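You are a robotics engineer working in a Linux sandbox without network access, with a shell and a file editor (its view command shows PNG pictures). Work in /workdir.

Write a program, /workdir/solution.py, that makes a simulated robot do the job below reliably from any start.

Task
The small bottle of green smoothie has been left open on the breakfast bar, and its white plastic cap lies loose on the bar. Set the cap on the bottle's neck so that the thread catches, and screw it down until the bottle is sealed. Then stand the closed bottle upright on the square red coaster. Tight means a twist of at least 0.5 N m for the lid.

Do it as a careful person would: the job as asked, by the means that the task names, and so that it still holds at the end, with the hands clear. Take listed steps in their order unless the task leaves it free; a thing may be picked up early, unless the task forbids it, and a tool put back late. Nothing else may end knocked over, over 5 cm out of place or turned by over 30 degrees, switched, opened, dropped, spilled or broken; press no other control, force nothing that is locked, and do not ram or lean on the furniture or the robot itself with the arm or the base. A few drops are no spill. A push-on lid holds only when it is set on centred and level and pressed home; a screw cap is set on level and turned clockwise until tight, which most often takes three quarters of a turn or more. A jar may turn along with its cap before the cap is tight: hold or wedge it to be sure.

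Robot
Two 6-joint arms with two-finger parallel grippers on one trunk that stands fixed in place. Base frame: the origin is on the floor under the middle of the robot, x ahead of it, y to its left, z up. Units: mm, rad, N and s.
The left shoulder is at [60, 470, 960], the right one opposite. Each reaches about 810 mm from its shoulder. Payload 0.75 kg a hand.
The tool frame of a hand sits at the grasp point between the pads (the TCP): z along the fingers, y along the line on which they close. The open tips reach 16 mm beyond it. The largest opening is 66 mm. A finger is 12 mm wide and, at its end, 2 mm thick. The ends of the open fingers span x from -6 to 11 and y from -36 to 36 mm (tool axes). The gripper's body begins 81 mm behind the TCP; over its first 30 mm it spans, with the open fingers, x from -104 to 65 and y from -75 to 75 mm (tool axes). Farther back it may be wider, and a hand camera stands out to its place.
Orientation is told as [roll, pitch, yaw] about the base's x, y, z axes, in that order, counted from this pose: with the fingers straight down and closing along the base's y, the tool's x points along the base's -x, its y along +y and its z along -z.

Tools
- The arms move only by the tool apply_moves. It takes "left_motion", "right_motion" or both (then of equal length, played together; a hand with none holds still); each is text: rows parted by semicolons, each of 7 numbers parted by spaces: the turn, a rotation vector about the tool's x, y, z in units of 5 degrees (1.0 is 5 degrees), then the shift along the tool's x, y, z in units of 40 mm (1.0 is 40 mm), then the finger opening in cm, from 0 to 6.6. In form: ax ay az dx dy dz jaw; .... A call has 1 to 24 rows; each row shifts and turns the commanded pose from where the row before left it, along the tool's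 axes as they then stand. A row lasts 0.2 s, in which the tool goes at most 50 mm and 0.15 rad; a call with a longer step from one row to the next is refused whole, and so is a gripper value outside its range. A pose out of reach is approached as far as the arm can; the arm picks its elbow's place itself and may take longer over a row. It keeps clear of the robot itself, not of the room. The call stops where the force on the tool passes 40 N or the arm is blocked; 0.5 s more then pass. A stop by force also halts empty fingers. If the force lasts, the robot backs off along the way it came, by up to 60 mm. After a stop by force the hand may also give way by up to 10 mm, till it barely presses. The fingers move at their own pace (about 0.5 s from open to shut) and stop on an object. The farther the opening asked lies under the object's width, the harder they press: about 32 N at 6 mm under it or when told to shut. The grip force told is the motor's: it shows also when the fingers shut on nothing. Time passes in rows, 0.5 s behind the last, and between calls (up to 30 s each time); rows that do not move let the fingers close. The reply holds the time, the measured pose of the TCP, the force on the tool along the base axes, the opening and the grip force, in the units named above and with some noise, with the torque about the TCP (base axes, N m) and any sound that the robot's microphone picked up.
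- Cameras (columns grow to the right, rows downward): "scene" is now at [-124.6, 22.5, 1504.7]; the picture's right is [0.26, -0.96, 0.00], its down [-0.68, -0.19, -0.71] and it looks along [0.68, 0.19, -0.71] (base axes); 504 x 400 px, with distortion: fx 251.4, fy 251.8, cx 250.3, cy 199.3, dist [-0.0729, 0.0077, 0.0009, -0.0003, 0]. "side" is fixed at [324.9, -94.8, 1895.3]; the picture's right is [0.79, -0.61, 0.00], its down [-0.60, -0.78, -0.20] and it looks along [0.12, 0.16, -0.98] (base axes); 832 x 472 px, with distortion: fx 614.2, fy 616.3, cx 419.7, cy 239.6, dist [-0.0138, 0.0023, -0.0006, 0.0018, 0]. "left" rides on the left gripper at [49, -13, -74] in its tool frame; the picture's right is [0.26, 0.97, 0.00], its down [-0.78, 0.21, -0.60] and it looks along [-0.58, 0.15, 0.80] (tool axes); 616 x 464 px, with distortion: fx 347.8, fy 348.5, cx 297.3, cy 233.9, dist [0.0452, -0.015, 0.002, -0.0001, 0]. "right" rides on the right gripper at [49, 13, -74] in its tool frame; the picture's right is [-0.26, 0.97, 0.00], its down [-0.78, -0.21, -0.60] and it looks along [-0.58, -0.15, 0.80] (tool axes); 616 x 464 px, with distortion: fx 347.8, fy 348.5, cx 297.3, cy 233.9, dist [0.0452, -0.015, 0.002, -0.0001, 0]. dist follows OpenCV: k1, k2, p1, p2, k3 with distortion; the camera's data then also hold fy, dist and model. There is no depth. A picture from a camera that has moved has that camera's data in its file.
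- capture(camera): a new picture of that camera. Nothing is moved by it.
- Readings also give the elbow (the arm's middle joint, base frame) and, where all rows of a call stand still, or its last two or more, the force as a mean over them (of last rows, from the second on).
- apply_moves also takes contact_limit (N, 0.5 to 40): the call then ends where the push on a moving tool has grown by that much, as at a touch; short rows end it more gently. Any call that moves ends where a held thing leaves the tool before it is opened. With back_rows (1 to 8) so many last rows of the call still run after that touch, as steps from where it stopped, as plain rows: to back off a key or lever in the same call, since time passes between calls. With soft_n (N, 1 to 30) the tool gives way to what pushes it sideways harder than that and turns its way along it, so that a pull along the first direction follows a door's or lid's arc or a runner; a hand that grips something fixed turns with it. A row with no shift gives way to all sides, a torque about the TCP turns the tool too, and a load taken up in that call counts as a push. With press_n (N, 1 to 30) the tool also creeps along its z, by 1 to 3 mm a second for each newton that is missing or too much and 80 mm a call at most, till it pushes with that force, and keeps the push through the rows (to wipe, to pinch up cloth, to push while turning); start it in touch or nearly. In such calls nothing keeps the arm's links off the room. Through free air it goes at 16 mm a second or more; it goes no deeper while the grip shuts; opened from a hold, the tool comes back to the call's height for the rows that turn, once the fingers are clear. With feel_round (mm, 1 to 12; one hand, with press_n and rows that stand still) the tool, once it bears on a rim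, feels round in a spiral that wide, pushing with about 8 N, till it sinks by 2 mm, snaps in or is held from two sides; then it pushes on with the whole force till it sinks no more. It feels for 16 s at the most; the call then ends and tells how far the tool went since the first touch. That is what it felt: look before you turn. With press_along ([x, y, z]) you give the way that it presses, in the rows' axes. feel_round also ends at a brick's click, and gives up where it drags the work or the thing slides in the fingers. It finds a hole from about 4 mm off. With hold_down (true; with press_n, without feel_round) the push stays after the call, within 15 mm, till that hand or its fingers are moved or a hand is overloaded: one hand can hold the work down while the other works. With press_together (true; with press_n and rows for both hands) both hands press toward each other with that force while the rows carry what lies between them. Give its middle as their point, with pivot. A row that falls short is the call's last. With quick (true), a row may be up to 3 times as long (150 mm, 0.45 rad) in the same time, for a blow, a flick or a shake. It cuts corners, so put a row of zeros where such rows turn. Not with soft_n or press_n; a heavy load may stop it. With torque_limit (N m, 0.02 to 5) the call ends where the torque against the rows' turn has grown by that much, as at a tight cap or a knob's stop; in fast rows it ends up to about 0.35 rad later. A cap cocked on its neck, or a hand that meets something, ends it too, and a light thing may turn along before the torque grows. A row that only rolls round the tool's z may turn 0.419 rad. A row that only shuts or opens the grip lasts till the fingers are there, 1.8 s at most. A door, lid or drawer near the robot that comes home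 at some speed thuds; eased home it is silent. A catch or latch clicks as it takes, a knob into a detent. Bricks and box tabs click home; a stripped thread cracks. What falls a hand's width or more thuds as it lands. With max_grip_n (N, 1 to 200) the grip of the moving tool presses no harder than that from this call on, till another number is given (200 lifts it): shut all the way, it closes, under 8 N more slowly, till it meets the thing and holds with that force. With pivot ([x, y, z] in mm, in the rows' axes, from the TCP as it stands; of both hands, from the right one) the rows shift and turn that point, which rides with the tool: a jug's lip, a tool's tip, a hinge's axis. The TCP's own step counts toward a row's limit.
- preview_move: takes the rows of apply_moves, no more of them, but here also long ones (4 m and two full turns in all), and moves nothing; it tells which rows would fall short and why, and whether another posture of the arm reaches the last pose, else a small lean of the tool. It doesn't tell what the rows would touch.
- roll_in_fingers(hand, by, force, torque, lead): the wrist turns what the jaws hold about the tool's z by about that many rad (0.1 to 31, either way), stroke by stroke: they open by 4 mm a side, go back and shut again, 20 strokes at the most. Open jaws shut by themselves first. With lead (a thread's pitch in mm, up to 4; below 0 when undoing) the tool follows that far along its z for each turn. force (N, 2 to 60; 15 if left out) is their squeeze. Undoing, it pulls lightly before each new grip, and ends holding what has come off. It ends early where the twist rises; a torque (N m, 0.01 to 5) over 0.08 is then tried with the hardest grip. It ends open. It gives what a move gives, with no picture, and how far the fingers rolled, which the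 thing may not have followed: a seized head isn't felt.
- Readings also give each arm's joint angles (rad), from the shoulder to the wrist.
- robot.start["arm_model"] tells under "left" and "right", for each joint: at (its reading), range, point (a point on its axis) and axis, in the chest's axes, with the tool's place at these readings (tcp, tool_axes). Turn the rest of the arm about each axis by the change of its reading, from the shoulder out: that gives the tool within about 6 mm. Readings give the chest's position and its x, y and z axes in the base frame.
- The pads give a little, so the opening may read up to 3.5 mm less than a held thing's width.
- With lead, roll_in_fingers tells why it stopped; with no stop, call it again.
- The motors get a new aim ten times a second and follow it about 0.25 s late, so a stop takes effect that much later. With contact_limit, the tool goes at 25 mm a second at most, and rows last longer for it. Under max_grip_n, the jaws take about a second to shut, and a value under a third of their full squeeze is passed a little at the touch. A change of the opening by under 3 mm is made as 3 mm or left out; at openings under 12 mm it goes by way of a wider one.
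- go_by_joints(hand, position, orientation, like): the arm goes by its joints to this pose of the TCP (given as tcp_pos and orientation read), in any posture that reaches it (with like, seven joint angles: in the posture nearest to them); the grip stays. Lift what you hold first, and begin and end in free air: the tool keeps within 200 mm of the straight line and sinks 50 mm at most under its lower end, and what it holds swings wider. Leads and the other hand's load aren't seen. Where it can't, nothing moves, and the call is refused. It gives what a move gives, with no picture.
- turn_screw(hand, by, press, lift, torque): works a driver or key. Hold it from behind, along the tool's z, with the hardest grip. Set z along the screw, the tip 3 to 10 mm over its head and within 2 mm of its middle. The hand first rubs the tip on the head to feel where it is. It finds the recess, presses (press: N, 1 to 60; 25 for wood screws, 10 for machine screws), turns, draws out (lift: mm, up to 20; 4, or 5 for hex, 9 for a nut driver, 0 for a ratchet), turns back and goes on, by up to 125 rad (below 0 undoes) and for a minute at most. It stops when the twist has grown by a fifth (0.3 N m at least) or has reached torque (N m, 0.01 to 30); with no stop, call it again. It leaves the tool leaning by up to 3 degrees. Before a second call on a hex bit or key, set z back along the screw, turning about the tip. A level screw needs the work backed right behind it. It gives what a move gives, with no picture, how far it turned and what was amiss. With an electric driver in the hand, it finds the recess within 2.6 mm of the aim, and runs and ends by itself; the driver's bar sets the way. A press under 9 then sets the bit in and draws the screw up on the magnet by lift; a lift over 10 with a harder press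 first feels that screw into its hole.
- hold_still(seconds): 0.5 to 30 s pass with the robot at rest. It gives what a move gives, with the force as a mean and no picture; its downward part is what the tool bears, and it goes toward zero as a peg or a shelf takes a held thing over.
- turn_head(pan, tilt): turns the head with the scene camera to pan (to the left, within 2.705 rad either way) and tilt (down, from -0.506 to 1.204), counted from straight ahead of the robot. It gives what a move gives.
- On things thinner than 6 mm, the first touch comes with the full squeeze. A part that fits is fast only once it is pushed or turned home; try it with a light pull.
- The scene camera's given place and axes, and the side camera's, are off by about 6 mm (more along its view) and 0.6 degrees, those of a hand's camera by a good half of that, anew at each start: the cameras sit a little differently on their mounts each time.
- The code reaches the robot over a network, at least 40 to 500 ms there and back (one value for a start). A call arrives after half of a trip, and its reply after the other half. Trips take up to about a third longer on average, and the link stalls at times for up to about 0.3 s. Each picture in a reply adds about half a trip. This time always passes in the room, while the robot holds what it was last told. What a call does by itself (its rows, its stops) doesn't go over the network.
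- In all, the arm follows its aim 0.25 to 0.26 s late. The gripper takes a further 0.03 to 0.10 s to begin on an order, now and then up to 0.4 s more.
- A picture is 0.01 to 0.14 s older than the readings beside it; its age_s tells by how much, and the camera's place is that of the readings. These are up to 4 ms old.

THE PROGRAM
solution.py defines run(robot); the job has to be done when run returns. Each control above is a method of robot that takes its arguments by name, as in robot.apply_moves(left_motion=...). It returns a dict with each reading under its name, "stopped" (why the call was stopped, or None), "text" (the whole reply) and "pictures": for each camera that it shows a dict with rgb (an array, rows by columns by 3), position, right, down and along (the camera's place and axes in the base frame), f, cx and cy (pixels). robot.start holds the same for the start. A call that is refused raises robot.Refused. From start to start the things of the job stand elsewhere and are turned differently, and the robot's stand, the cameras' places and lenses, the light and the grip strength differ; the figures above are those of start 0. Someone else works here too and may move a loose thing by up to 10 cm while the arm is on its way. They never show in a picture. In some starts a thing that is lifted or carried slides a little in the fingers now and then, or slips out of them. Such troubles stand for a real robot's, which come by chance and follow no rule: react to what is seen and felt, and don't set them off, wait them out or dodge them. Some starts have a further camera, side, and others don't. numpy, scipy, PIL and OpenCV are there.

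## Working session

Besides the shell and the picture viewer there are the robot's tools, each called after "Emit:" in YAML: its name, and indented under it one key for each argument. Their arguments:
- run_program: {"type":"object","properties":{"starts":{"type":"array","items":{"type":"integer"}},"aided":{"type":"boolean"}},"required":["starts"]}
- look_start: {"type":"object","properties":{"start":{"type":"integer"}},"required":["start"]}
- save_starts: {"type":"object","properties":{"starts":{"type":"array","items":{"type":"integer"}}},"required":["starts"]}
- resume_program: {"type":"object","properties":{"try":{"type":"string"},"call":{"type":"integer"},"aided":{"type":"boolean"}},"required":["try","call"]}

Start 0 reads:
time_s: 0.0
left_tcp_pos: [273.9, 97.1, 1169.0]
left_orientation: [0.012, 0.007, -0.002]
left_contact_force: [0.9, -0.1, -1.4]
left_moment: [-0.04, -0.01, 0.0]
left_opening: 66.0
left_gripper_force: 0.0
left_joint angles: [1.051, 0.431, 0.0, 0.572, 0.0, 2.152, 1.049]
left_elbow: [149.1, 314.1, 1207.9]
right_tcp_pos: [262.2, -124.1, 1169.8]
right_orientation: [-0.008, 0.003, 0.0]
right_contact_force: [0.5, 2.0, 1.4]
right_moment: [-0.03, 0.0, 0.01]
right_opening: 66.0
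right_gripper_force: 0.0
right_joint angles: [1.042, 0.26, 0.0, 0.845, 0.0, 2.047, 1.04]
right_elbow: [128.1, -354.1, 1234.9]
chest position: [-0.0, -0.0, 959.9]
chest axes: [[1.0, -0.0004, 0.0], [0.0004, 1.0, 0.0], [0.0, 0.0, 1.0]]
head pan, tilt: [0.267, 0.787]
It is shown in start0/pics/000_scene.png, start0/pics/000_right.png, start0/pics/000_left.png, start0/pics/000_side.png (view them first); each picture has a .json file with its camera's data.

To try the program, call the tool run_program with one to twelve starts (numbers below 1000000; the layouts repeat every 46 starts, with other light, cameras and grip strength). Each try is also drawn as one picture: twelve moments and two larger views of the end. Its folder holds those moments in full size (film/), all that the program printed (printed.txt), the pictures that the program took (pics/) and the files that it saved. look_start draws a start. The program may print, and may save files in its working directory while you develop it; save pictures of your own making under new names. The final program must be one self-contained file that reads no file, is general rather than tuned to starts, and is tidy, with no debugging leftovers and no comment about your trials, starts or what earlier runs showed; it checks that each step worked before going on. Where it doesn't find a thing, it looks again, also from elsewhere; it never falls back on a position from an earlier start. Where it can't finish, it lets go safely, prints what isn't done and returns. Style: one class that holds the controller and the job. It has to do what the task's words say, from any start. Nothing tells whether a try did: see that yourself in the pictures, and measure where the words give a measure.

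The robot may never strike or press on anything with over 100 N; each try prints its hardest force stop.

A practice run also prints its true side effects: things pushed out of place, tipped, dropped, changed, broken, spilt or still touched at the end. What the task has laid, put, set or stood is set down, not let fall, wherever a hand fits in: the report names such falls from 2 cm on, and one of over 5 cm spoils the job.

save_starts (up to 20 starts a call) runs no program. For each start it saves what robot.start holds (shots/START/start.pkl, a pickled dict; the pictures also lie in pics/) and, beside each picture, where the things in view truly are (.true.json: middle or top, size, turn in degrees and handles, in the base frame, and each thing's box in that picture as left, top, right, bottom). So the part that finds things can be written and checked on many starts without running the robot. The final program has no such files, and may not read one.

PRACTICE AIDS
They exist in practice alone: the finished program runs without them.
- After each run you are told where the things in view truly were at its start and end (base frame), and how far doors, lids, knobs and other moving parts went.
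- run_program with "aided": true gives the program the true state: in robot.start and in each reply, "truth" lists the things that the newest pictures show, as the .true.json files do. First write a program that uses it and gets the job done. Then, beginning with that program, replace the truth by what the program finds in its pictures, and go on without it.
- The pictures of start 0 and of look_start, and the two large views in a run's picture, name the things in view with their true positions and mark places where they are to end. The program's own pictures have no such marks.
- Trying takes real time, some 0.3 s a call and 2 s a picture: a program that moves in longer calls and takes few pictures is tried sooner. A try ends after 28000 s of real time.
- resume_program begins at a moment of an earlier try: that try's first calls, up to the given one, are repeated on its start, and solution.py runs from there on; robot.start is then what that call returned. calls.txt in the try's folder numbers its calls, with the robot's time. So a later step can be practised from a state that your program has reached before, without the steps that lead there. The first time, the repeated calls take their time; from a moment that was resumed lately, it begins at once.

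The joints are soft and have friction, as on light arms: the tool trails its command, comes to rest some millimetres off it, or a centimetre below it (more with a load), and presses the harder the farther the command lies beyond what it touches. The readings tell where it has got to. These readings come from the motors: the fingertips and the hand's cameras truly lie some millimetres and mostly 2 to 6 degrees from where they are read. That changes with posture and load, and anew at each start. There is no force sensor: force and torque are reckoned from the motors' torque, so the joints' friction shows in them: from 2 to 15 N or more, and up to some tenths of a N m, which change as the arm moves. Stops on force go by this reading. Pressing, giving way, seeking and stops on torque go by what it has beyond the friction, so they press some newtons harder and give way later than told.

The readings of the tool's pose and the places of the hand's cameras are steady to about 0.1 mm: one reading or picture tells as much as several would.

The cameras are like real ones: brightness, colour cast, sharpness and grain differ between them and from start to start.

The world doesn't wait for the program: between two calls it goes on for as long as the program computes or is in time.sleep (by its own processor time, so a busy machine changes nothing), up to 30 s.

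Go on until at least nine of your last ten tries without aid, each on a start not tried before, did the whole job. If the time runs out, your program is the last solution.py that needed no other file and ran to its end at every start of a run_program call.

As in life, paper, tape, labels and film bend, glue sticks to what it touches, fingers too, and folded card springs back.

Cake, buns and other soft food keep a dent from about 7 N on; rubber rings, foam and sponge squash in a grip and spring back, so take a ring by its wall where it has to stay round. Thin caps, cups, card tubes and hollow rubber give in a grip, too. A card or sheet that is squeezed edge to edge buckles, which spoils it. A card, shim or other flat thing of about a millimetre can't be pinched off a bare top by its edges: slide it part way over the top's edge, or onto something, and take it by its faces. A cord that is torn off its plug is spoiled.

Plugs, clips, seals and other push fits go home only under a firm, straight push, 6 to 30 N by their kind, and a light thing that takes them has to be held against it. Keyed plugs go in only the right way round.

```bash
cd /workdir; ls -laR . | head -50; for f in start0/pics/*.json; do echo $f; cat $f; echo; done; nproc; python3 -V; python3 -c "import cv2, numpy, scipy; print(cv2.__version__, numpy.__version__, scipy.__version__)"
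```

```text
.:
total 16
drwxr-xr-x  4 agent agent 4096 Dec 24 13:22 .
drwxr-xr-x 22 root  root  4096 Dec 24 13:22 ..
drwxr-xr-x  2 agent agent 4096 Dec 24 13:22 pics
drwxr-xr-x  3 agent agent 4096 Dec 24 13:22 start0

./pics:
total 8
drwxr-xr-x 2 agent agent 4096 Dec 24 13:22 .
drwxr-xr-x 4 agent agent 4096 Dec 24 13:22 ..

./start0:
total 12
drwxr-xr-x 3 agent agent 4096 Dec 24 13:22 .
drwxr-xr-x 4 agent agent 4096 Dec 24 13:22 ..
drwxr-xr-x 2 agent agent 4096 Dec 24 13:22 pics

./start0/pics:
total 1784
drwxr-xr-x 2 agent agent   4096 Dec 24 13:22 .
drwxr-xr-x 3 agent agent   4096 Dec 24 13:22 ..
-rw-r--r-- 1 agent agent    271 Jan  1  1970 000_left.json
-rw-r--r-- 1 agent agent 388297 Jan  1  1970 000_left.png
-rw-r--r-- 1 agent agent    276 Jan  1  1970 000_right.json
-rw-r--r-- 1 agent agent 474819 Jan  1  1970 000_right.png
-rw-r--r-- 1 agent agent    275 Jan  1  1970 000_scene.json
-rw-r--r-- 1 agent agent 333341 Jan  1  1970 000_scene.png
-rw-r--r-- 1 agent agent    274 Jan  1  1970 000_side.json
-rw-r--r-- 1 agent agent 601448 Jan  1  1970 000_side.png
start0/pics/000_left.json
{"position": [225.8, 83.0, 1243.1], "right": [-0.2532, 0.9673, 0.0138], "down": [0.7799, 0.1957, 0.5945], "along": [0.5724, 0.1614, -0.8039], "f": 347.8, "cx": 297.3, "cy": 233.9, "fy": 348.5, "dist": [0.0452, -0.015, 0.002, -0.0001, 0], "model": "radial", "age_s": 0.08}
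start0/pics/000_right.json
{"position": [213.5, -110.1, 1244.9], "right": [0.2564, 0.9665, -0.0087], "down": [0.7773, -0.2007, 0.5962], "along": [0.5745, -0.1597, -0.8028], "f": 347.8, "cx": 297.3, "cy": 233.9, "fy": 348.5, "dist": [0.0452, -0.015, 0.002, -0.0001, 0], "model": "radial", "age_s": 0.077}
start0/pics/000_scene.json
{"position": [-124.6, 22.5, 1504.7], "right": [0.2627, -0.9649, 0.0], "down": [-0.6838, -0.1861, -0.7056], "along": [0.6808, 0.1853, -0.7087], "f": 251.4, "cx": 250.3, "cy": 199.3, "fy": 251.8, "dist": [-0.0729, 0.0077, 0.0009, -0.0003, 0], "model": "radial", "age_s": 0.108}
start0/pics/000_side.json
{"position": [324.9, -94.8, 1895.3], "right": [0.7923, -0.6101, 0.0], "down": [-0.5972, -0.7755, -0.2049], "along": [0.125, 0.1623, -0.9788], "f": 614.2, "cx": 419.7, "cy": 239.6, "fy": 616.3, "dist": [-0.0138, 0.0023, -0.0006, 0.0018, 0], "model": "radial", "age_s": 0.079}
2
Python 3.13.15
4.12.0 2.3.5 1.16.1
```

View /workdir/start0/pics/000_scene.png

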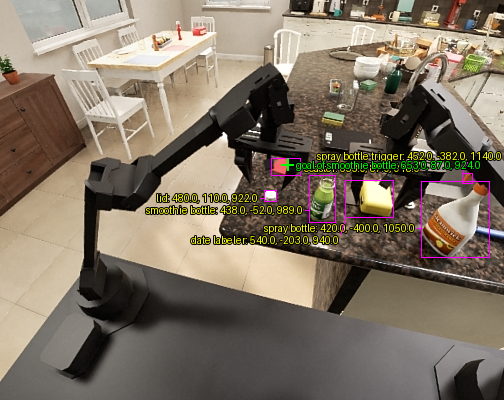

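View /workdir/start0/pics/000_right.png

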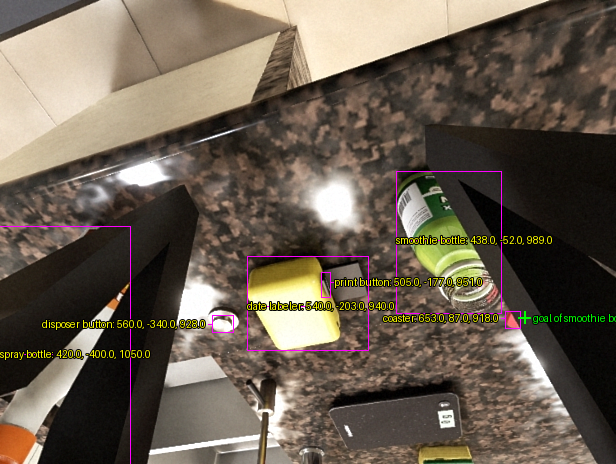

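View /workdir/start0/pics/000_left.png

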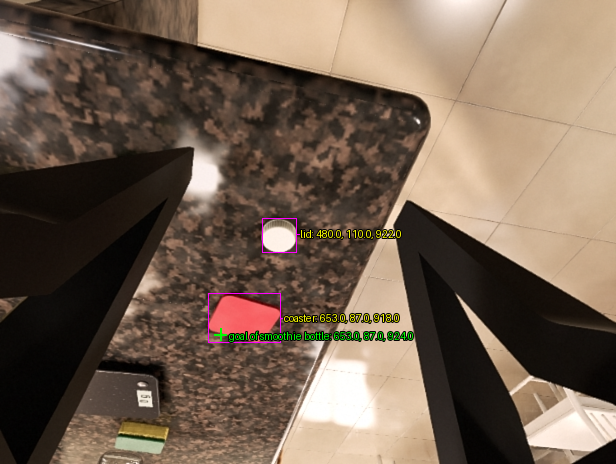

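View /workdir/start0/pics/000_side.png

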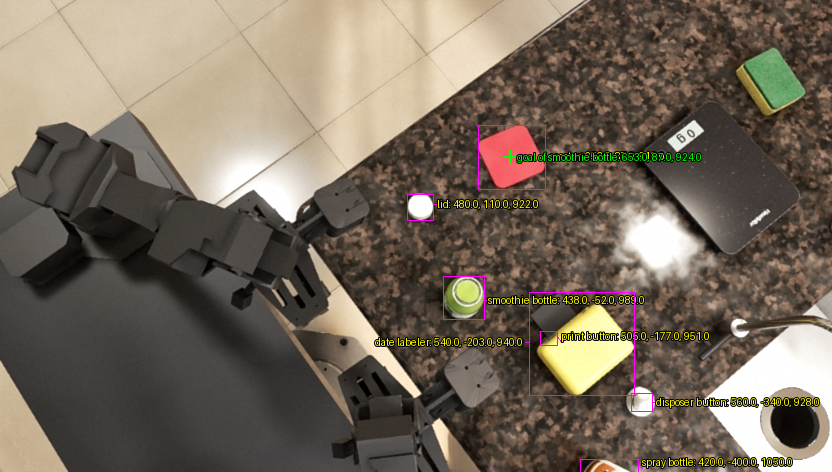

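Emit:
save_starts:
  starts: [0,1,2,3,4,5,6,7,8,9,10,11,12,13,14,15,16,17,18,19]

```text
shots/0: start.pkl, pics/000_scene.true.json, pics/000_right.true.json, pics/000_left.true.json, pics/000_side.true.json
shots/1: start.pkl, pics/000_scene.true.json, pics/000_right.true.json, pics/000_left.true.json, pics/000_side.true.json
shots/2: start.pkl, pics/000_scene.true.json, pics/000_right.true.json, pics/000_left.true.json, pics/000_side.true.json
shots/3: start.pkl, pics/000_scene.true.json, pics/000_right.true.json, pics/000_left.true.json, pics/000_side.true.json
shots/4: start.pkl, pics/000_scene.true.json, pics/000_right.true.json, pics/000_left.true.json, pics/000_side.true.json
shots/5: start.pkl, pics/000_scene.true.json, pics/000_right.true.json, pics/000_left.true.json, pics/000_side.true.json
shots/6: start.pkl, pics/000_scene.true.json, pics/000_right.true.json, pics/000_left.true.json, pics/000_side.true.json
shots/7: start.pkl, pics/000_scene.true.json, pics/000_right.true.json, pics/000_left.true.json, pics/000_side.true.json
shots/8: start.pkl, pics/000_scene.true.json, pics/000_right.true.json, pics/000_left.true.json, pics/000_side.true.json
shots/9: start.pkl, pics/000_scene.true.json, pics/000_right.true.json, pics/000_left.true.json, pics/000_side.true.json
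shots/10: start.pkl, pics/000_scene.true.json, pics/000_right.true.json, pics/000_left.true.json, pics/000_side.true.json
shots/11: start.pkl, pics/000_scene.true.json, pics/000_right.true.json, pics/000_left.true.json, pics/000_side.true.json
shots/12: start.pkl, pics/000_scene.true.json, pics/000_right.true.json, pics/000_left.true.json, pics/000_side.true.json
shots/13: start.pkl, pics/000_scene.true.json, pics/000_right.true.json, pics/000_left.true.json, pics/000_side.true.json
shots/14: start.pkl, pics/000_scene.true.json, pics/000_right.true.json, pics/000_left.true.json, pics/000_side.true.json
shots/15: start.pkl, pics/000_scene.true.json, pics/000_right.true.json, pics/000_left.true.json, pics/000_side.true.json
shots/16: start.pkl, pics/000_scene.true.json, pics/000_right.true.json, pics/000_left.true.json, pics/000_side.true.json
shots/17: start.pkl, pics/000_scene.true.json, pics/000_right.true.json, pics/000_left.true.json, pics/000_side.true.json
shots/18: start.pkl, pics/000_scene.true.json, pics/000_right.true.json, pics/000_left.true.json, pics/000_side.true.json
shots/19: start.pkl, pics/000_scene.true.json, pics/000_right.true.json, pics/000_left.true.json, pics/000_side.true.json
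```

```bash
cd /workdir; ls -R shots/0; cat shots/0/pics/000_scene.true.json; echo; python3 -c "
import pickle
s=pickle.load(open('shots/0/start.pkl','rb'))
for k,v in s.items():
    if k=='pictures':
        for c,p in v.items():
            print(c,{a:(b if a!='rgb' else b.shape) for a,b in p.items()})
    else: print(repr(k),':',v)
"
```

```text
shots/0:
pics
start.pkl

shots/0/pics:
000_left.json
000_left.png
000_left.true.json
000_right.json
000_right.png
000_right.true.json
000_scene.json
000_scene.png
000_scene.true.json
000_side.json
000_side.png
000_side.true.json
{"time_s": 0.0, "things": [{"name": "smoothie bottle", "centre": [438.0, -52.0, 989.0], "size": [56.0, 56.0, 148.0], "yaw": -144.0, "tilt": 0, "foot_top_z": [915.0, 1063.0], "box": [309, 175, 335, 222]}, {"name": "coaster", "centre": [653.0, 87.0, 918.0], "size": [90.0, 90.0, 6.0], "yaw": -14.0, "tilt": 0, "foot_top_z": [915.0, 921.0], "box": [271, 158, 300, 175]}, {"name": "spray bottle trigger", "centre": [452.0, -382.0, 1140.0], "handles": [[458.0, -378.0, 1135.0]], "moves": "turns", "axis": [-0.5, 0.87, 0.0], "pivot": [448.0, -384.0, 1163.0], "now": -0.0, "shut_open": [0.0, 20.0], "box": [462, 173, 472, 183]}, {"name": "lid", "centre": [480.0, 110.0, 922.0], "size": [41.0, 41.0, 15.0], "yaw": 180.0, "tilt": 0, "foot_top_z": [915.0, 930.0], "box": [264, 190, 276, 201]}, {"name": "print button", "centre": [505.0, -177.0, 951.0], "handles": [[505.0, -175.0, 951.0]], "moves": "slides", "axis": [0.0, -1.0, 0.0], "now": -0.0, "shut_open": [0.0, 2.0]}, {"name": "spray bottle", "centre": [420.0, -400.0, 1050.0], "size": [111.0, 58.0, 270.0], "yaw": -150.0, "tilt": 0, "foot_top_z": [915.0, 1185.0], "box": [421, 181, 489, 257]}, {"name": "date labeler", "centre": [540.0, -203.0, 940.0], "size": [120.0, 135.0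, 50.0], "yaw": 180.0, "tilt": 0, "foot_top_z": [915.0, 965.0], "box": [345, 180, 393, 217]}, {"name": "disposer button", "centre": [560.0, -340.0, 928.0], "handles": [[560.0, -340.0, 932.0]], "moves": "slides", "axis": [0.0, 0.0, -1.0], "now": -0.0, "shut_open": [0.0, 5.0]}]}
'stopped' : None
'text' : time_s: 0.0
left_tcp_pos: [273.9, 97.1, 1169.0]
left_orientation: [0.012, 0.007, -0.002]
left_contact_force: [0.9, -0.1, -1.4]
left_moment: [-0.04, -0.01, 0.0]
left_opening: 66.0
left_gripper_force: 0.0
left_joint angles: [1.051, 0.431, 0.0, 0.572, 0.0, 2.152, 1.049]
left_elbow: [149.1, 314.1, 1207.9]
right_tcp_pos: [262.2, -124.1, 1169.8]
right_orientation: [-0.008, 0.003, 0.0]
right_contact_force: [0.5, 2.0, 1.4]
right_moment: [-0.03, 0.0, 0.01]
right_opening: 66.0
right_gripper_force: 0.0
right_joint angles: [1.042, 0.26, 0.0, 0.845, 0.0, 2.047, 1.04]
right_elbow: [128.1, -354.1, 1234.9]
chest position: [-0.0, -0.0, 959.9]
chest axes: [[1.0, -0.0004, 0.0], [0.0004, 1.0, 0.0], [0.0, 0.0, 1.0]]
head pan, tilt: [0.267, 0.787]
'time_s' : 0.0
'left_tcp_pos' : [273.9, 97.1, 1169.0]
'left_orientation' : [0.012, 0.007, -0.002]
'left_contact_force' : [0.9, -0.1, -1.4]
'left_moment' : [-0.04, -0.01, 0.0]
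'left_opening' : 66.0
'left_gripper_force' : 0.0
'left_joint angles' : [1.051, 0.431, 0.0, 0.572, 0.0, 2.152, 1.049]
'left_elbow' : [149.1, 314.1, 1207.9]
'right_tcp_pos' : [262.2, -124.1, 1169.8]
'right_orientation' : [-0.008, 0.003, 0.0]
'right_contact_force' : [0.5, 2.0, 1.4]
'right_moment' : [-0.03, 0.0, 0.01]
'right_opening' : 66.0
'right_gripper_force' : 0.0
'right_joint angles' : [1.042, 0.26, 0.0, 0.845, 0.0, 2.047, 1.04]
'right_elbow' : [128.1, -354.1, 1234.9]
'chest position' : [-0.0, -0.0, 959.9]
'chest axes' : [[1.0, -0.0004, 0.0], [0.0004, 1.0, 0.0], [0.0, 0.0, 1.0]]
'head pan, tilt' : [0.267, 0.787]
scene {'position': array([-124.6,   22.5, 1504.7]), 'right': array([ 0.2627, -0.9649,  0.    ]), 'down': array([-0.6838, -0.1861, -0.7056]), 'along': array([ 0.6808,  0.1853, -0.7087]), 'f': 251.4, 'cx': 250.3, 'cy': 199.3, 'fy': 251.8, 'dist': array([-0.0729,  0.0077,  0.0009, -0.0003,  0.    ]), 'model': 'radial', 'age_s': 0.108, 'rgb': (400, 504, 3)}
right {'position': array([ 213.5, -110.1, 1244.9]), 'right': array([ 0.2564,  0.9665, -0.0087]), 'down': array([ 0.7773, -0.2007,  0.5962]), 'along': array([ 0.5745, -0.1597, -0.8028]), 'f': 347.8, 'cx': 297.3, 'cy': 233.9, 'fy': 348.5, 'dist': array([ 0.0452, -0.015 ,  0.002 , -0.0001,  0.    ]), 'model': 'radial', 'age_s': 0.077, 'rgb': (464, 616, 3)}
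left {'position': array([ 225.8,   83. , 1243.1]), 'right': array([-0.2532,  0.9673,  0.0138]), 'down': array([0.7799, 0.1957, 0.5945]), 'along': array([ 0.5724,  0.1614, -0.8039]), 'f': 347.8, 'cx': 297.3, 'cy': 233.9, 'fy': 348.5, 'dist': array([ 0.0452, -0.015 ,  0.002 , -0.0001,  0.    ]), 'model': 'radial', 'age_s': 0.08, 'rgb': (464, 616, 3)}
side {'position': array([ 324.9,  -94.8, 1895.3]), 'right': array([ 0.7923, -0.6101,  0.    ]), 'down': array([-0.5972, -0.7755, -0.2049]), 'along': array([ 0.125 ,  0.1623, -0.9788]), 'f': 614.2, 'cx': 419.7, 'cy': 239.6, 'fy': 616.3, 'dist': array([-0.0138,  0.0023, -0.0006,  0.0018,  0.    ]), 'model': 'radial', 'age_s': 0.079, 'rgb': (472, 832, 3)}
'arm_model' : {'left': {'at': [1.04999, 0.43179, 0.0, 0.57194, 0.00017, 2.15217, 1.04807], 'range': [[-3.05433, 3.05433], [-1.81514, 1.22173], [0.0, 0.0], [0.03491, 3.10669], [-3.05433, 3.05433], [-1.8326, 2.19911], [-3.05433, 3.05433]], 'point': [[60.0, 470.0, -48.1], [60.0, 470.0, 0.0], [60.0, 470.0, 0.0], [149.4, 314.2, 247.6], [233.3, 167.9, 355.0], [275.3, 94.7, 408.7], [274.5, 96.0, 304.0]], 'axis': [[0.0, 0.0, -1.0], [0.8675, 0.4975, 0.0], [0.0, 0.0, 0.0], [0.8675, 0.4975, 0.0], [-0.4196, 0.7316, -0.5373], [0.8675, 0.4974, -0.0002], [0.0072, -0.0122, 0.9999]], 'slides': [False, False, False, False, False, False, False], 'tcp': [273.9, 97.1, 209.0], 'tool_axes': [[-1.0, 0.0012, 0.0065], [0.0013, 0.9999, 0.0122], [-0.0064, 0.0122, -0.9999]]}, 'right': {'at': [1.04214, 0.25953, 0.0, 0.84491, -0.0007, 2.0471, 1.04022], 'range': [[-3.05433, 3.05433], [-1.81514, 1.22173], [0.0, 0.0], [0.03491, 3.10669], [-3.05433, 3.05433], [-1.8326, 2.19911], [-3.05433, 3.05433]], 'point': [[60.0, -470.0, -48.0], [60.0, -470.0, 0.0], [60.0, -470.0, 0.0], [127.8, -353.8, 274.7], [217.9, -199.6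, 364.6], [263.0, -122.5, 409.6], [262.5, -123.4, 304.9]], 'axis': [[0.0, 0.0, 1.0], [-0.8635, 0.5043, 0.0], [0.0, 0.0, 0.0], [-0.8635, 0.5043, 0.0], [0.4505, 0.7713, 0.4497], [-0.8634, 0.5046, -0.0006], [-0.0045, -0.0089, -1.0]], 'slides': [False, False, False, False, False, False, False], 'tcp': [262.2, -124.2, 209.9], 'tool_axes': [[-1.0, -0.0008, 0.0037], [-0.0008, 1.0, -0.0089], [-0.0037, -0.0089, -1.0]]}}
```

Emit:
save_starts:
  starts: [20,21,22,23,24,25,26,27,28,29]

```text
shots/20: start.pkl, pics/000_scene.true.json, pics/000_right.true.json, pics/000_left.true.json, pics/000_side.true.json
shots/21: start.pkl, pics/000_scene.true.json, pics/000_right.true.json, pics/000_left.true.json, pics/000_side.true.json
shots/22: start.pkl, pics/000_scene.true.json, pics/000_right.true.json, pics/000_left.true.json, pics/000_side.true.json
shots/23: start.pkl, pics/000_scene.true.json, pics/000_right.true.json, pics/000_left.true.json, pics/000_side.true.json
shots/24: start.pkl, pics/000_scene.true.json, pics/000_right.true.json, pics/000_left.true.json, pics/000_side.true.json
shots/25: start.pkl, pics/000_scene.true.json, pics/000_right.true.json, pics/000_left.true.json, pics/000_side.true.json
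shots/26: start.pkl, pics/000_scene.true.json, pics/000_right.true.json, pics/000_left.true.json, pics/000_side.true.json
shots/27: start.pkl, pics/000_scene.true.json, pics/000_right.true.json, pics/000_left.true.json, pics/000_side.true.json
shots/28: start.pkl, pics/000_scene.true.json, pics/000_right.true.json, pics/000_left.true.json, pics/000_side.true.json
shots/29: start.pkl, pics/000_scene.true.json, pics/000_right.true.json, pics/000_left.true.json, pics/000_side.true.json
```

```bash
cd /workdir; cat > tab.py <<'E'
import pickle,json,glob,os
for i in sorted(int(d) for d in os.listdir('shots')):
    s=pickle.load(open(f'shots/{i}/start.pkl','rb'))
    th={}
    for f in glob.glob(f'shots/{i}/pics/*.true.json'):
        for t in json.load(open(f))['things']: th[t['name']]=t
    g=lambda n:(th[n]['centre'],th[n].get('size'),th[n].get('yaw'),th[n].get('tilt')) if n in th else None
    print(i,list(s['pictures']),s['left_tcp_pos'],s['right_tcp_pos'],s['head pan, tilt'],s['chest position'])
    for n in th:
        if 'size' in th[n]: print('    ',n,g(n))
E
python3 tab.py
```

```text
0 ['scene', 'right', 'left', 'side'] [273.9, 97.1, 1169.0] [262.2, -124.1, 1169.8] [0.267, 0.787] [-0.0, -0.0, 959.9]
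     smoothie bottle ([438.0, -52.0, 989.0], [56.0, 56.0, 148.0], -144.0, 0)
     coaster ([653.0, 87.0, 918.0], [90.0, 90.0, 6.0], -14.0, 0)
     lid ([480.0, 110.0, 922.0], [41.0, 41.0, 15.0], 180.0, 0)
     spray bottle ([420.0, -400.0, 1050.0], [111.0, 58.0, 270.0], -150.0, 0)
     date labeler ([540.0, -203.0, 940.0], [120.0, 135.0, 50.0], 180.0, 0)
1 ['scene', 'right', 'left', 'side'] [306.2, 179.1, 1170.3] [300.6, -470.1, 1158.4] [-0.141, 0.62] [0.0, 0.0, 959.9]
     smoothie bottle ([533.0, 102.0, 989.0], [56.0, 56.0, 148.0], 106.0, 0)
     coaster ([564.0, 6.0, 918.0], [90.0, 90.0, 6.0], 88.0, 0)
     spray bottle ([370.0, -350.0, 1050.0], [111.0, 58.0, 270.0], -150.0, 0)
     lid ([430.0, 160.0, 922.0], [41.0, 41.0, 15.0], -180.0, 0)
     dish brush ([430.0, -600.0, 935.0], [250.0, 50.0, 39.0], -100.0, 0)
     date labeler ([490.0, -153.0, 940.0], [120.0, 135.0, 50.0], -180.0, 0)
2 ['scene', 'right', 'left', 'side'] [300.5, 470.1, 1167.8] [263.5, -121.5, 1169.4] [-0.239, 0.63] [0.1, 0.1, 960.0]
     smoothie bottle ([529.0, -86.0, 989.0], [56.0, 56.0, 148.0], -158.0, 0)
     coaster ([596.0, 26.0, 918.0], [90.0, 90.0, 6.0], -116.0, 0)
     lid ([430.0, 60.0, 922.0], [41.0, 41.0, 15.0], 180.0, 0)
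     date labeler ([490.0, -253.0, 940.0], [120.0, 135.0, 50.0], 180.0, 0)
     spray bottle ([370.0, -450.0, 1050.0], [111.0, 58.0, 270.0], -150.0, 0)
3 ['scene', 'right', 'left', 'side'] [301.0, 469.9, 1166.8] [280.3, -217.6, 1170.2] [-0.323, 0.855] [0.2, -0.2, 960.0]
     smoothie bottle ([555.0, -140.0, 989.0], [56.0, 56.0, 148.0], 25.0, 0)
     coaster ([666.0, -84.0, 918.0], [90.0, 90.0, 6.0], 147.0, 0)
     lid ([430.0, -40.0, 922.0], [41.0, 41.0, 15.0], 180.0, 0)
     date labeler ([490.0, -353.0, 940.0], [120.0, 135.0, 50.0], 180.0, 0)
     spray bottle ([370.0, -550.0, 1050.0], [111.0, 58.0, 270.0], -150.0, 0)
4 ['scene', 'right', 'left', 'side'] [303.8, 183.0, 1169.9] [300.2, -470.4, 1158.7] [0.037, 0.531] [-0.2, 0.2, 960.0]
     smoothie bottle ([464.0, -26.0, 989.0], [56.0, 56.0, 148.0], -39.0, 0)
     coaster ([671.0, 109.0, 918.0], [90.0, 90.0, 6.0], 112.0, 0)
     spray bottle ([420.0, -400.0, 1050.0], [111.0, 58.0, 270.0], -150.0, 0)
     lid ([480.0, 110.0, 922.0], [41.0, 41.0, 15.0], -180.0, 0)
     dish brush ([480.0, -650.0, 935.0], [250.0, 50.0, 39.0], -100.0, 0)
     date labeler ([540.0, -203.0, 940.0], [120.0, 135.0, 50.0], -180.0, 0)
5 ['scene', 'right', 'left', 'side'] [306.7, 284.9, 1170.7] [300.6, -470.1, 1158.2] [0.36, 0.744] [0.1, -0.2, 960.0]
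     smoothie bottle ([467.0, 99.0, 989.0], [56.0, 56.0, 148.0], -20.0, 0)
     coaster ([611.0, 199.0, 918.0], [90.0, 90.0, 6.0], -152.0, 0)
     spray bottle ([420.0, -300.0, 1050.0], [111.0, 58.0, 270.0], -150.0, 0)
     dish brush ([480.0, -550.0, 935.0], [250.0, 50.0, 39.0], -100.0, 0)
     lid ([480.0, 210.0, 922.0], [41.0, 41.0, 15.0], -180.0, 0)
6 ['scene', 'right', 'left', 'side'] [300.4, 469.8, 1165.4] [265.9, -115.8, 1169.6] [-0.316, 0.744] [-0.0, 0.1, 959.9]
     smoothie bottle ([520.0, -80.0, 989.0], [56.0, 56.0, 148.0], 54.0, 0)
     coaster ([691.0, -72.0, 918.0], [90.0, 90.0, 6.0], 174.0, 0)
     lid ([530.0, 60.0, 922.0], [41.0, 41.0, 15.0], 180.0, 0)
     spray bottle ([470.0, -450.0, 1050.0], [111.0, 58.0, 270.0], -150.0, 0)
     date labeler ([590.0, -253.0, 940.0], [120.0, 135.0, 50.0], 180.0, 0)
7 ['scene', 'right', 'left', 'side'] [267.6, 113.5, 1169.4] [300.8, -470.5, 1158.4] [0.091, 0.618] [0.0, 0.1, 959.9]
     smoothie bottle ([384.0, 19.0, 989.0], [56.0, 56.0, 148.0], -114.0, 0)
     coaster ([602.0, -3.0, 918.0], [90.0, 90.0, 6.0], 111.0, 0)
     spray bottle ([370.0, -350.0, 1050.0], [111.0, 58.0, 270.0], -150.0, 0)
     lid ([430.0, 160.0, 922.0], [41.0, 41.0, 15.0], -180.0, 0)
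     dish brush ([430.0, -600.0, 935.0], [250.0, 50.0, 39.0], -100.0, 0)
     date labeler ([490.0, -153.0, 940.0], [120.0, 135.0, 50.0], -180.0, 0)
8 ['scene', 'right', 'left', 'side'] [300.5, 470.1, 1168.1] [284.3, -212.1, 1170.5] [-0.515, 0.719] [0.0, -0.0, 959.9]
     smoothie bottle ([475.0, -224.0, 989.0], [56.0, 56.0, 148.0], 43.0, 0)
     coaster ([683.0, -151.0, 918.0], [90.0, 90.0, 6.0], 20.0, 0)
     lid ([430.0, -40.0, 922.0], [41.0, 41.0, 15.0], 180.0, 0)
     date labeler ([490.0, -353.0, 940.0], [120.0, 135.0, 50.0], 180.0, 0)
     spray bottle ([370.0, -550.0, 1050.0], [111.0, 58.0, 270.0], -150.0, 0)
9 ['scene', 'right', 'left', 'side'] [300.5, 470.1, 1169.5] [236.9, -675.2, 1165.6] [-0.075, 0.691] [-0.0, -0.1, 960.0]
     smoothie bottle ([466.0, -125.0, 989.0], [56.0, 56.0, 148.0], 138.0, 0)
     coaster ([593.0, 43.0, 918.0], [90.0, 90.0, 6.0], -141.0, 0)
     dish brush ([430.0, -700.0, 935.0], [250.0, 50.0, 39.0], -100.0, 0)
     spray bottle ([370.0, -450.0, 1050.0], [111.0, 58.0, 270.0], -150.0, 0)
10 ['scene', 'right', 'left', 'side'] [262.8, 124.4, 1169.3] [272.0, -102.9, 1168.9] [0.187, 0.731] [0.0, -0.0, 960.0]
     smoothie bottle ([431.0, -86.0, 989.0], [56.0, 56.0, 148.0], 131.0, 0)
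     coaster ([595.0, 81.0, 918.0], [90.0, 90.0, 6.0], 160.0, 0)
     lid ([430.0, 60.0, 922.0], [41.0, 41.0, 15.0], 180.0, 0)
     date labeler ([490.0, -253.0, 940.0], [120.0, 135.0, 50.0], 180.0, 0)
     spray bottle ([370.0, -450.0, 1050.0], [111.0, 58.0, 270.0], -150.0, 0)
11 ['scene', 'right', 'left', 'side'] [306.8, 177.4, 1170.0] [300.4, -470.4, 1158.4] [0.073, 0.934] [-0.0, -0.2, 960.0]
     smoothie bottle ([397.0, 20.0, 989.0], [56.0, 56.0, 148.0], -93.0, 0)
     coaster ([549.0, 58.0, 918.0], [90.0, 90.0, 6.0], -84.0, 0)
     spray bottle ([370.0, -300.0, 1050.0], [111.0, 58.0, 270.0], -150.0, 0)
     lid ([430.0, 210.0, 922.0], [41.0, 41.0, 15.0], -180.0, 0)
     dish brush ([430.0, -550.0, 935.0], [250.0, 50.0, 39.0], -100.0, 0)
     date labeler ([490.0, -103.0, 940.0], [120.0, 135.0, 50.0], -180.0, 0)
12 ['scene', 'right', 'left', 'side'] [309.5, 173.5, 1169.7] [275.4, -90.7, 1168.6] [0.086, 0.731] [-0.1, 0.2, 960.2]
     smoothie bottle ([543.0, 77.0, 989.0], [56.0, 56.0, 148.0], 67.0, 0)
     coaster ([667.0, -37.0, 918.0], [90.0, 90.0, 6.0], 97.0, 0)
     lid ([480.0, 160.0, 922.0], [41.0, 41.0, 15.0], 180.0, 0)
     spray bottle ([420.0, -350.0, 1050.0], [111.0, 58.0, 270.0], -150.0, 0)
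     date labeler ([540.0, -153.0, 940.0], [120.0, 135.0, 50.0], 180.0, 0)
13 ['scene', 'right', 'left', 'side'] [274.8, 224.3, 1194.8] [300.7, -469.8, 1158.3] [0.021, 0.695] [0.1, -0.2, 959.9]
     smoothie bottle ([454.0, 82.0, 989.0], [56.0, 56.0, 148.0], -67.0, 0)
     coaster ([621.0, 63.0, 918.0], [90.0, 90.0, 6.0], 84.0, 0)
     spray bottle ([370.0, -300.0, 1050.0], [111.0, 58.0, 270.0], -150.0, 0)
     dish brush ([430.0, -550.0, 935.0], [250.0, 50.0, 39.0], -100.0, 0)
     lid ([430.0, 210.0, 922.0], [41.0, 41.0, 15.0], -180.0, 0)
14 ['scene', 'right', 'left', 'side'] [296.6, 194.7, 1170.3] [300.5, -470.4, 1158.3] [0.164, 0.86] [-0.0, -0.0, 960.0]
     smoothie bottle ([496.0, -23.0, 989.0], [56.0, 56.0, 148.0], 128.0, 0)
     coaster ([531.0, 125.0, 918.0], [90.0, 90.0, 6.0], 0.0, 0)
     spray bottle ([370.0, -350.0, 1050.0], [111.0, 58.0, 270.0], -150.0, 0)
     lid ([430.0, 160.0, 922.0], [41.0, 41.0, 15.0], -180.0, 0)
     dish brush ([430.0, -600.0, 935.0], [250.0, 50.0, 39.0], -100.0, 0)
     date labeler ([490.0, -153.0, 940.0], [120.0, 135.0, 50.0], -180.0, 0)
15 ['scene', 'right', 'left', 'side'] [270.2, 106.1, 1169.4] [270.4, -105.6, 1169.6] [0.281, 0.927] [-0.1, 0.1, 960.0]
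     smoothie bottle ([445.0, -35.0, 989.0], [56.0, 56.0, 148.0], -86.0, 0)
     coaster ([618.0, 50.0, 918.0], [90.0, 90.0, 6.0], -133.0, 0)
     lid ([430.0, 160.0, 922.0], [41.0, 41.0, 15.0], 180.0, 0)
     spray bottle ([370.0, -350.0, 1050.0], [111.0, 58.0, 270.0], -150.0, 0)
     date labeler ([490.0, -153.0, 940.0], [120.0, 135.0, 50.0], 180.0, 0)
16 ['scene', 'right', 'left', 'side'] [270.0, 107.2, 1169.0] [257.1, -135.4, 1170.1] [-0.194, 0.791] [0.0, -0.1, 959.9]
     smoothie bottle ([425.0, -64.0, 989.0], [56.0, 56.0, 148.0], 69.0, 0)
     coaster ([615.0, 100.0, 918.0], [90.0, 90.0, 6.0], 27.0, 0)
     lid ([430.0, 60.0, 922.0], [41.0, 41.0, 15.0], 180.0, 0)
     date labeler ([490.0, -253.0, 940.0], [120.0, 135.0, 50.0], 180.0, 0)
     spray bottle ([370.0, -450.0, 1050.0], [111.0, 58.0, 270.0], -150.0, 0)
17 ['scene', 'right', 'left', 'side'] [306.8, 177.4, 1169.9] [300.2, -470.0, 1158.5] [0.272, 0.564] [0.0, 0.1, 960.1]
     smoothie bottle ([409.0, 30.0, 989.0], [56.0, 56.0, 148.0], -70.0, 0)
     coaster ([572.0, 176.0, 918.0], [90.0, 90.0, 6.0], -77.0, 0)
     spray bottle ([370.0, -350.0, 1050.0], [111.0, 58.0, 270.0], -150.0, 0)
     lid ([430.0, 160.0, 922.0], [41.0, 41.0, 15.0], -180.0, 0)
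     dish brush ([430.0, -600.0, 935.0], [250.0, 50.0, 39.0], -100.0, 0)
     date labeler ([490.0, -153.0, 940.0], [120.0, 135.0, 50.0], -180.0, 0)
18 ['scene', 'right', 'left', 'side'] [255.3, 138.8, 1170.4] [300.4, -469.7, 1158.6] [0.286, 0.728] [0.2, -0.0, 960.0]
     smoothie bottle ([441.0, 28.0, 989.0], [56.0, 56.0, 148.0], 126.0, 0)
     coaster ([618.0, 10.0, 918.0], [90.0, 90.0, 6.0], -78.0, 0)
     spray bottle ([420.0, -400.0, 1050.0], [111.0, 58.0, 270.0], -150.0, 0)
     lid ([480.0, 110.0, 922.0], [41.0, 41.0, 15.0], -180.0, 0)
     dish brush ([480.0, -650.0, 935.0], [250.0, 50.0, 39.0], -100.0, 0)
     date labeler ([540.0, -203.0, 940.0], [120.0, 135.0, 50.0], -180.0, 0)
19 ['scene', 'right', 'left', 'side'] [274.5, 224.5, 1170.3] [301.0, -470.4, 1158.3] [0.0, 0.782] [-0.0, -0.1, 959.9]
     smoothie bottle ([412.0, 74.0, 989.0], [56.0, 56.0, 148.0], -19.0, 0)
     coaster ([546.0, 119.0, 918.0], [90.0, 90.0, 6.0], -163.0, 0)
     spray bottle ([370.0, -300.0, 1050.0], [111.0, 58.0, 270.0], -150.0, 0)
     dish brush ([430.0, -550.0, 935.0], [250.0, 50.0, 39.0], -100.0, 0)
     lid ([430.0, 210.0, 922.0], [41.0, 41.0, 15.0], -180.0, 0)
20 ['scene', 'right', 'left', 'side'] [300.6, 470.0, 1165.5] [264.3, -118.4, 1170.0] [0.164, 0.89] [0.1, 0.2, 960.1]
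     smoothie bottle ([411.0, -59.0, 989.0], [56.0, 56.0, 148.0], -11.0, 0)
     coaster ([578.0, 31.0, 918.0], [90.0, 90.0, 6.0], 107.0, 0)
     lid ([430.0, 60.0, 922.0], [41.0, 41.0, 15.0], 180.0, 0)
     date labeler ([490.0, -253.0, 940.0], [120.0, 135.0, 50.0], 180.0, 0)
     spray bottle ([370.0, -450.0, 1050.0], [111.0, 58.0, 270.0], -150.0, 0)
21 ['scene', 'right', 'left', 'side'] [282.6, 213.9, 1170.5] [300.5, -470.3, 1158.3] [0.279, 0.754] [0.1, 0.2, 960.0]
     smoothie bottle ([446.0, 106.0, 989.0], [56.0, 56.0, 148.0], -113.0, 0)
     coaster ([599.0, 235.0, 918.0], [90.0, 90.0, 6.0], 172.0, 0)
     spray bottle ([370.0, -300.0, 1050.0], [111.0, 58.0, 270.0], -150.0, 0)
     dish brush ([430.0, -550.0, 935.0], [250.0, 50.0, 39.0], -100.0, 0)
     lid ([430.0, 210.0, 922.0], [41.0, 41.0, 15.0], -180.0, 0)
22 ['scene', 'right', 'left', 'side'] [267.5, 112.4, 1169.3] [300.5, -470.7, 1158.5] [0.262, 0.665] [-0.1, -0.0, 960.0]
     smoothie bottle ([438.0, 36.0, 989.0], [56.0, 56.0, 148.0], -34.0, 0)
     coaster ([591.0, 1.0, 918.0], [90.0, 90.0, 6.0], 117.0, 0)
     spray bottle ([420.0, -400.0, 1050.0], [111.0, 58.0, 270.0], -150.0, 0)
     lid ([480.0, 110.0, 922.0], [41.0, 41.0, 15.0], -180.0, 0)
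     dish brush ([480.0, -650.0, 935.0], [250.0, 50.0, 39.0], -100.0, 0)
     date labeler ([540.0, -203.0, 940.0], [120.0, 135.0, 50.0], -180.0, 0)
23 ['scene', 'right', 'left', 'side'] [267.3, 113.2, 1169.8] [274.3, -93.6, 1169.5] [0.154, 0.642] [0.1, 0.1, 960.1]
     smoothie bottle ([422.0, -10.0, 989.0], [56.0, 56.0, 148.0], 106.0, 0)
     coaster ([582.0, -5.0, 918.0], [90.0, 90.0, 6.0], -129.0, 0)
     lid ([430.0, 60.0, 922.0], [41.0, 41.0, 15.0], 180.0, 0)
     date labeler ([490.0, -253.0, 940.0], [120.0, 135.0, 50.0], 180.0, 0)
     spray bottle ([370.0, -450.0, 1050.0], [111.0, 58.0, 270.0], -150.0, 0)
24 ['scene', 'right', 'left', 'side'] [306.4, 285.4, 1170.7] [300.6, -470.0, 1158.2] [0.113, 0.518] [-0.1, 0.2, 960.1]
     smoothie bottle ([511.0, 82.0, 989.0], [56.0, 56.0, 148.0], 78.0, 0)
     coaster ([526.0, 276.0, 918.0], [90.0, 90.0, 6.0], -75.0, 0)
     spray bottle ([370.0, -300.0, 1050.0], [111.0, 58.0, 270.0], -150.0, 0)
     dish brush ([430.0, -550.0, 935.0], [250.0, 50.0, 39.0], -100.0, 0)
     lid ([430.0, 210.0, 922.0], [41.0, 41.0, 15.0], -180.0, 0)
25 ['scene', 'right', 'left', 'side'] [300.5, 470.3, 1167.6] [265.8, -115.8, 1169.8] [-0.126, 0.775] [0.1, 0.0, 960.0]
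     smoothie bottle ([528.0, -65.0, 989.0], [56.0, 56.0, 148.0], -20.0, 0)
     coaster ([579.0, 60.0, 918.0], [90.0, 90.0, 6.0], 168.0, 0)
     date labeler ([490.0, -203.0, 940.0], [120.0, 135.0, 50.0], 180.0, 0)
     spray bottle ([370.0, -400.0, 1050.0], [111.0, 58.0, 270.0], -150.0, 0)
     lid ([430.0, 110.0, 922.0], [41.0, 41.0, 15.0], 180.0, 0)
26 ['scene', 'right', 'left', 'side'] [300.7, 469.7, 1166.4] [293.9, -198.4, 1170.0] [-0.112, 0.625] [-0.0, 0.0, 959.9]
     smoothie bottle ([477.0, -129.0, 989.0], [56.0, 56.0, 148.0], 165.0, 0)
     coaster ([635.0, -114.0, 918.0], [90.0, 90.0, 6.0], 159.0, 0)
     lid ([430.0, -40.0, 922.0], [41.0, 41.0, 15.0], -180.0, 0)
     date labeler ([490.0, -353.0, 940.0], [120.0, 135.0, 50.0], -180.0, 0)
     spray bottle ([370.0, -550.0, 1050.0], [111.0, 58.0, 270.0], -150.0, 0)
27 ['scene', 'right', 'left', 'side'] [307.3, 177.2, 1170.0] [300.6, -469.8, 1158.3] [-0.038, 0.658] [-0.0, 0.0, 960.0]
     smoothie bottle ([417.0, 81.0, 989.0], [56.0, 56.0, 148.0], 30.0, 0)
     coaster ([611.0, 13.0, 918.0], [90.0, 90.0, 6.0], -98.0, 0)
     spray bottle ([370.0, -350.0, 1050.0], [111.0, 58.0, 270.0], -150.0, 0)
     lid ([430.0, 160.0, 922.0], [41.0, 41.0, 15.0], -180.0, 0)
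     dish brush ([430.0, -600.0, 935.0], [250.0, 50.0, 39.0], -100.0, 0)
     date labeler ([490.0, -153.0, 940.0], [120.0, 135.0, 50.0], -180.0, 0)
28 ['scene', 'right', 'left', 'side'] [274.3, 96.4, 1169.2] [259.9, -128.3, 1169.7] [0.017, 0.843] [-0.0, 0.1, 960.1]
     smoothie bottle ([430.0, -88.0, 989.0], [56.0, 56.0, 148.0], -124.0, 0)
     coaster ([535.0, 25.0, 918.0], [90.0, 90.0, 6.0], -168.0, 0)
     lid ([430.0, 60.0, 922.0], [41.0, 41.0, 15.0], -180.0, 0)
     date labeler ([490.0, -253.0, 940.0], [120.0, 135.0, 50.0], -180.0, 0)
     spray bottle ([370.0, -450.0, 1050.0], [111.0, 58.0, 270.0], -150.0, 0)
29 ['scene', 'right', 'left', 'side'] [265.5, 118.2, 1169.7] [256.9, -134.7, 1170.1] [0.03, 0.826] [0.1, -0.0, 960.1]
     smoothie bottle ([418.0, -27.0, 989.0], [56.0, 56.0, 148.0], 169.0, 0)
     coaster ([607.0, -50.0, 918.0], [90.0, 90.0, 6.0], 43.0, 0)
     lid ([430.0, 60.0, 922.0], [41.0, 41.0, 15.0], 180.0, 0)
     date labeler ([490.0, -253.0, 940.0], [120.0, 135.0, 50.0], 180.0, 0)
     spray bottle ([370.0, -450.0, 1050.0], [111.0, 58.0, 270.0], -150.0, 0)
```

```bash
cd /workdir; mkdir -p tmp; cat > mont.py <<'E'
import sys,cv2,numpy as np
def mont(files,out,cols=3,w=None,labels=True):
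    ims=[]
    for f in files:
        im=cv2.imread(f) if isinstance(f,str) else f
        if w: im=cv2.resize(im,(w,int(im.shape[0]*w/im.shape[1])),interpolation=cv2.INTER_AREA if w<im.shape[1] else cv2.INTER_CUBIC)
        if labels and isinstance(f,str):
            im=im.copy(); cv2.putText(im,f[-38:],(3,12),0,0.42,(0,255,255),1)
        ims.append(im)
    H=max(i.shape[0] for i in ims);W=max(i.shape[1] for i in ims)
    rows=(len(ims)+cols-1)//cols
    M=np.zeros((rows*H,cols*W,3),np.uint8)
    for k,i in enumerate(ims):
        M[k//cols*H:k//cols*H+i.shape[0],k%cols*W:k%cols*W+i.shape[1]]=i
    cv2.imwrite(out,M)
if __name__=='__main__':
    mont(sys.argv[4:],sys.argv[1],int(sys.argv[2]),int(sys.argv[3]) or None)
E
python3 mont.py tmp/m.png 3 0 shots/{1,2,3,5,7,8,9,13,24}/pics/000_scene.png;python3 mont.py tmp/m2.png 2 0 shots/{1,3,7,8,9,24}/pics/000_side.png
```

```text
(no output)
```

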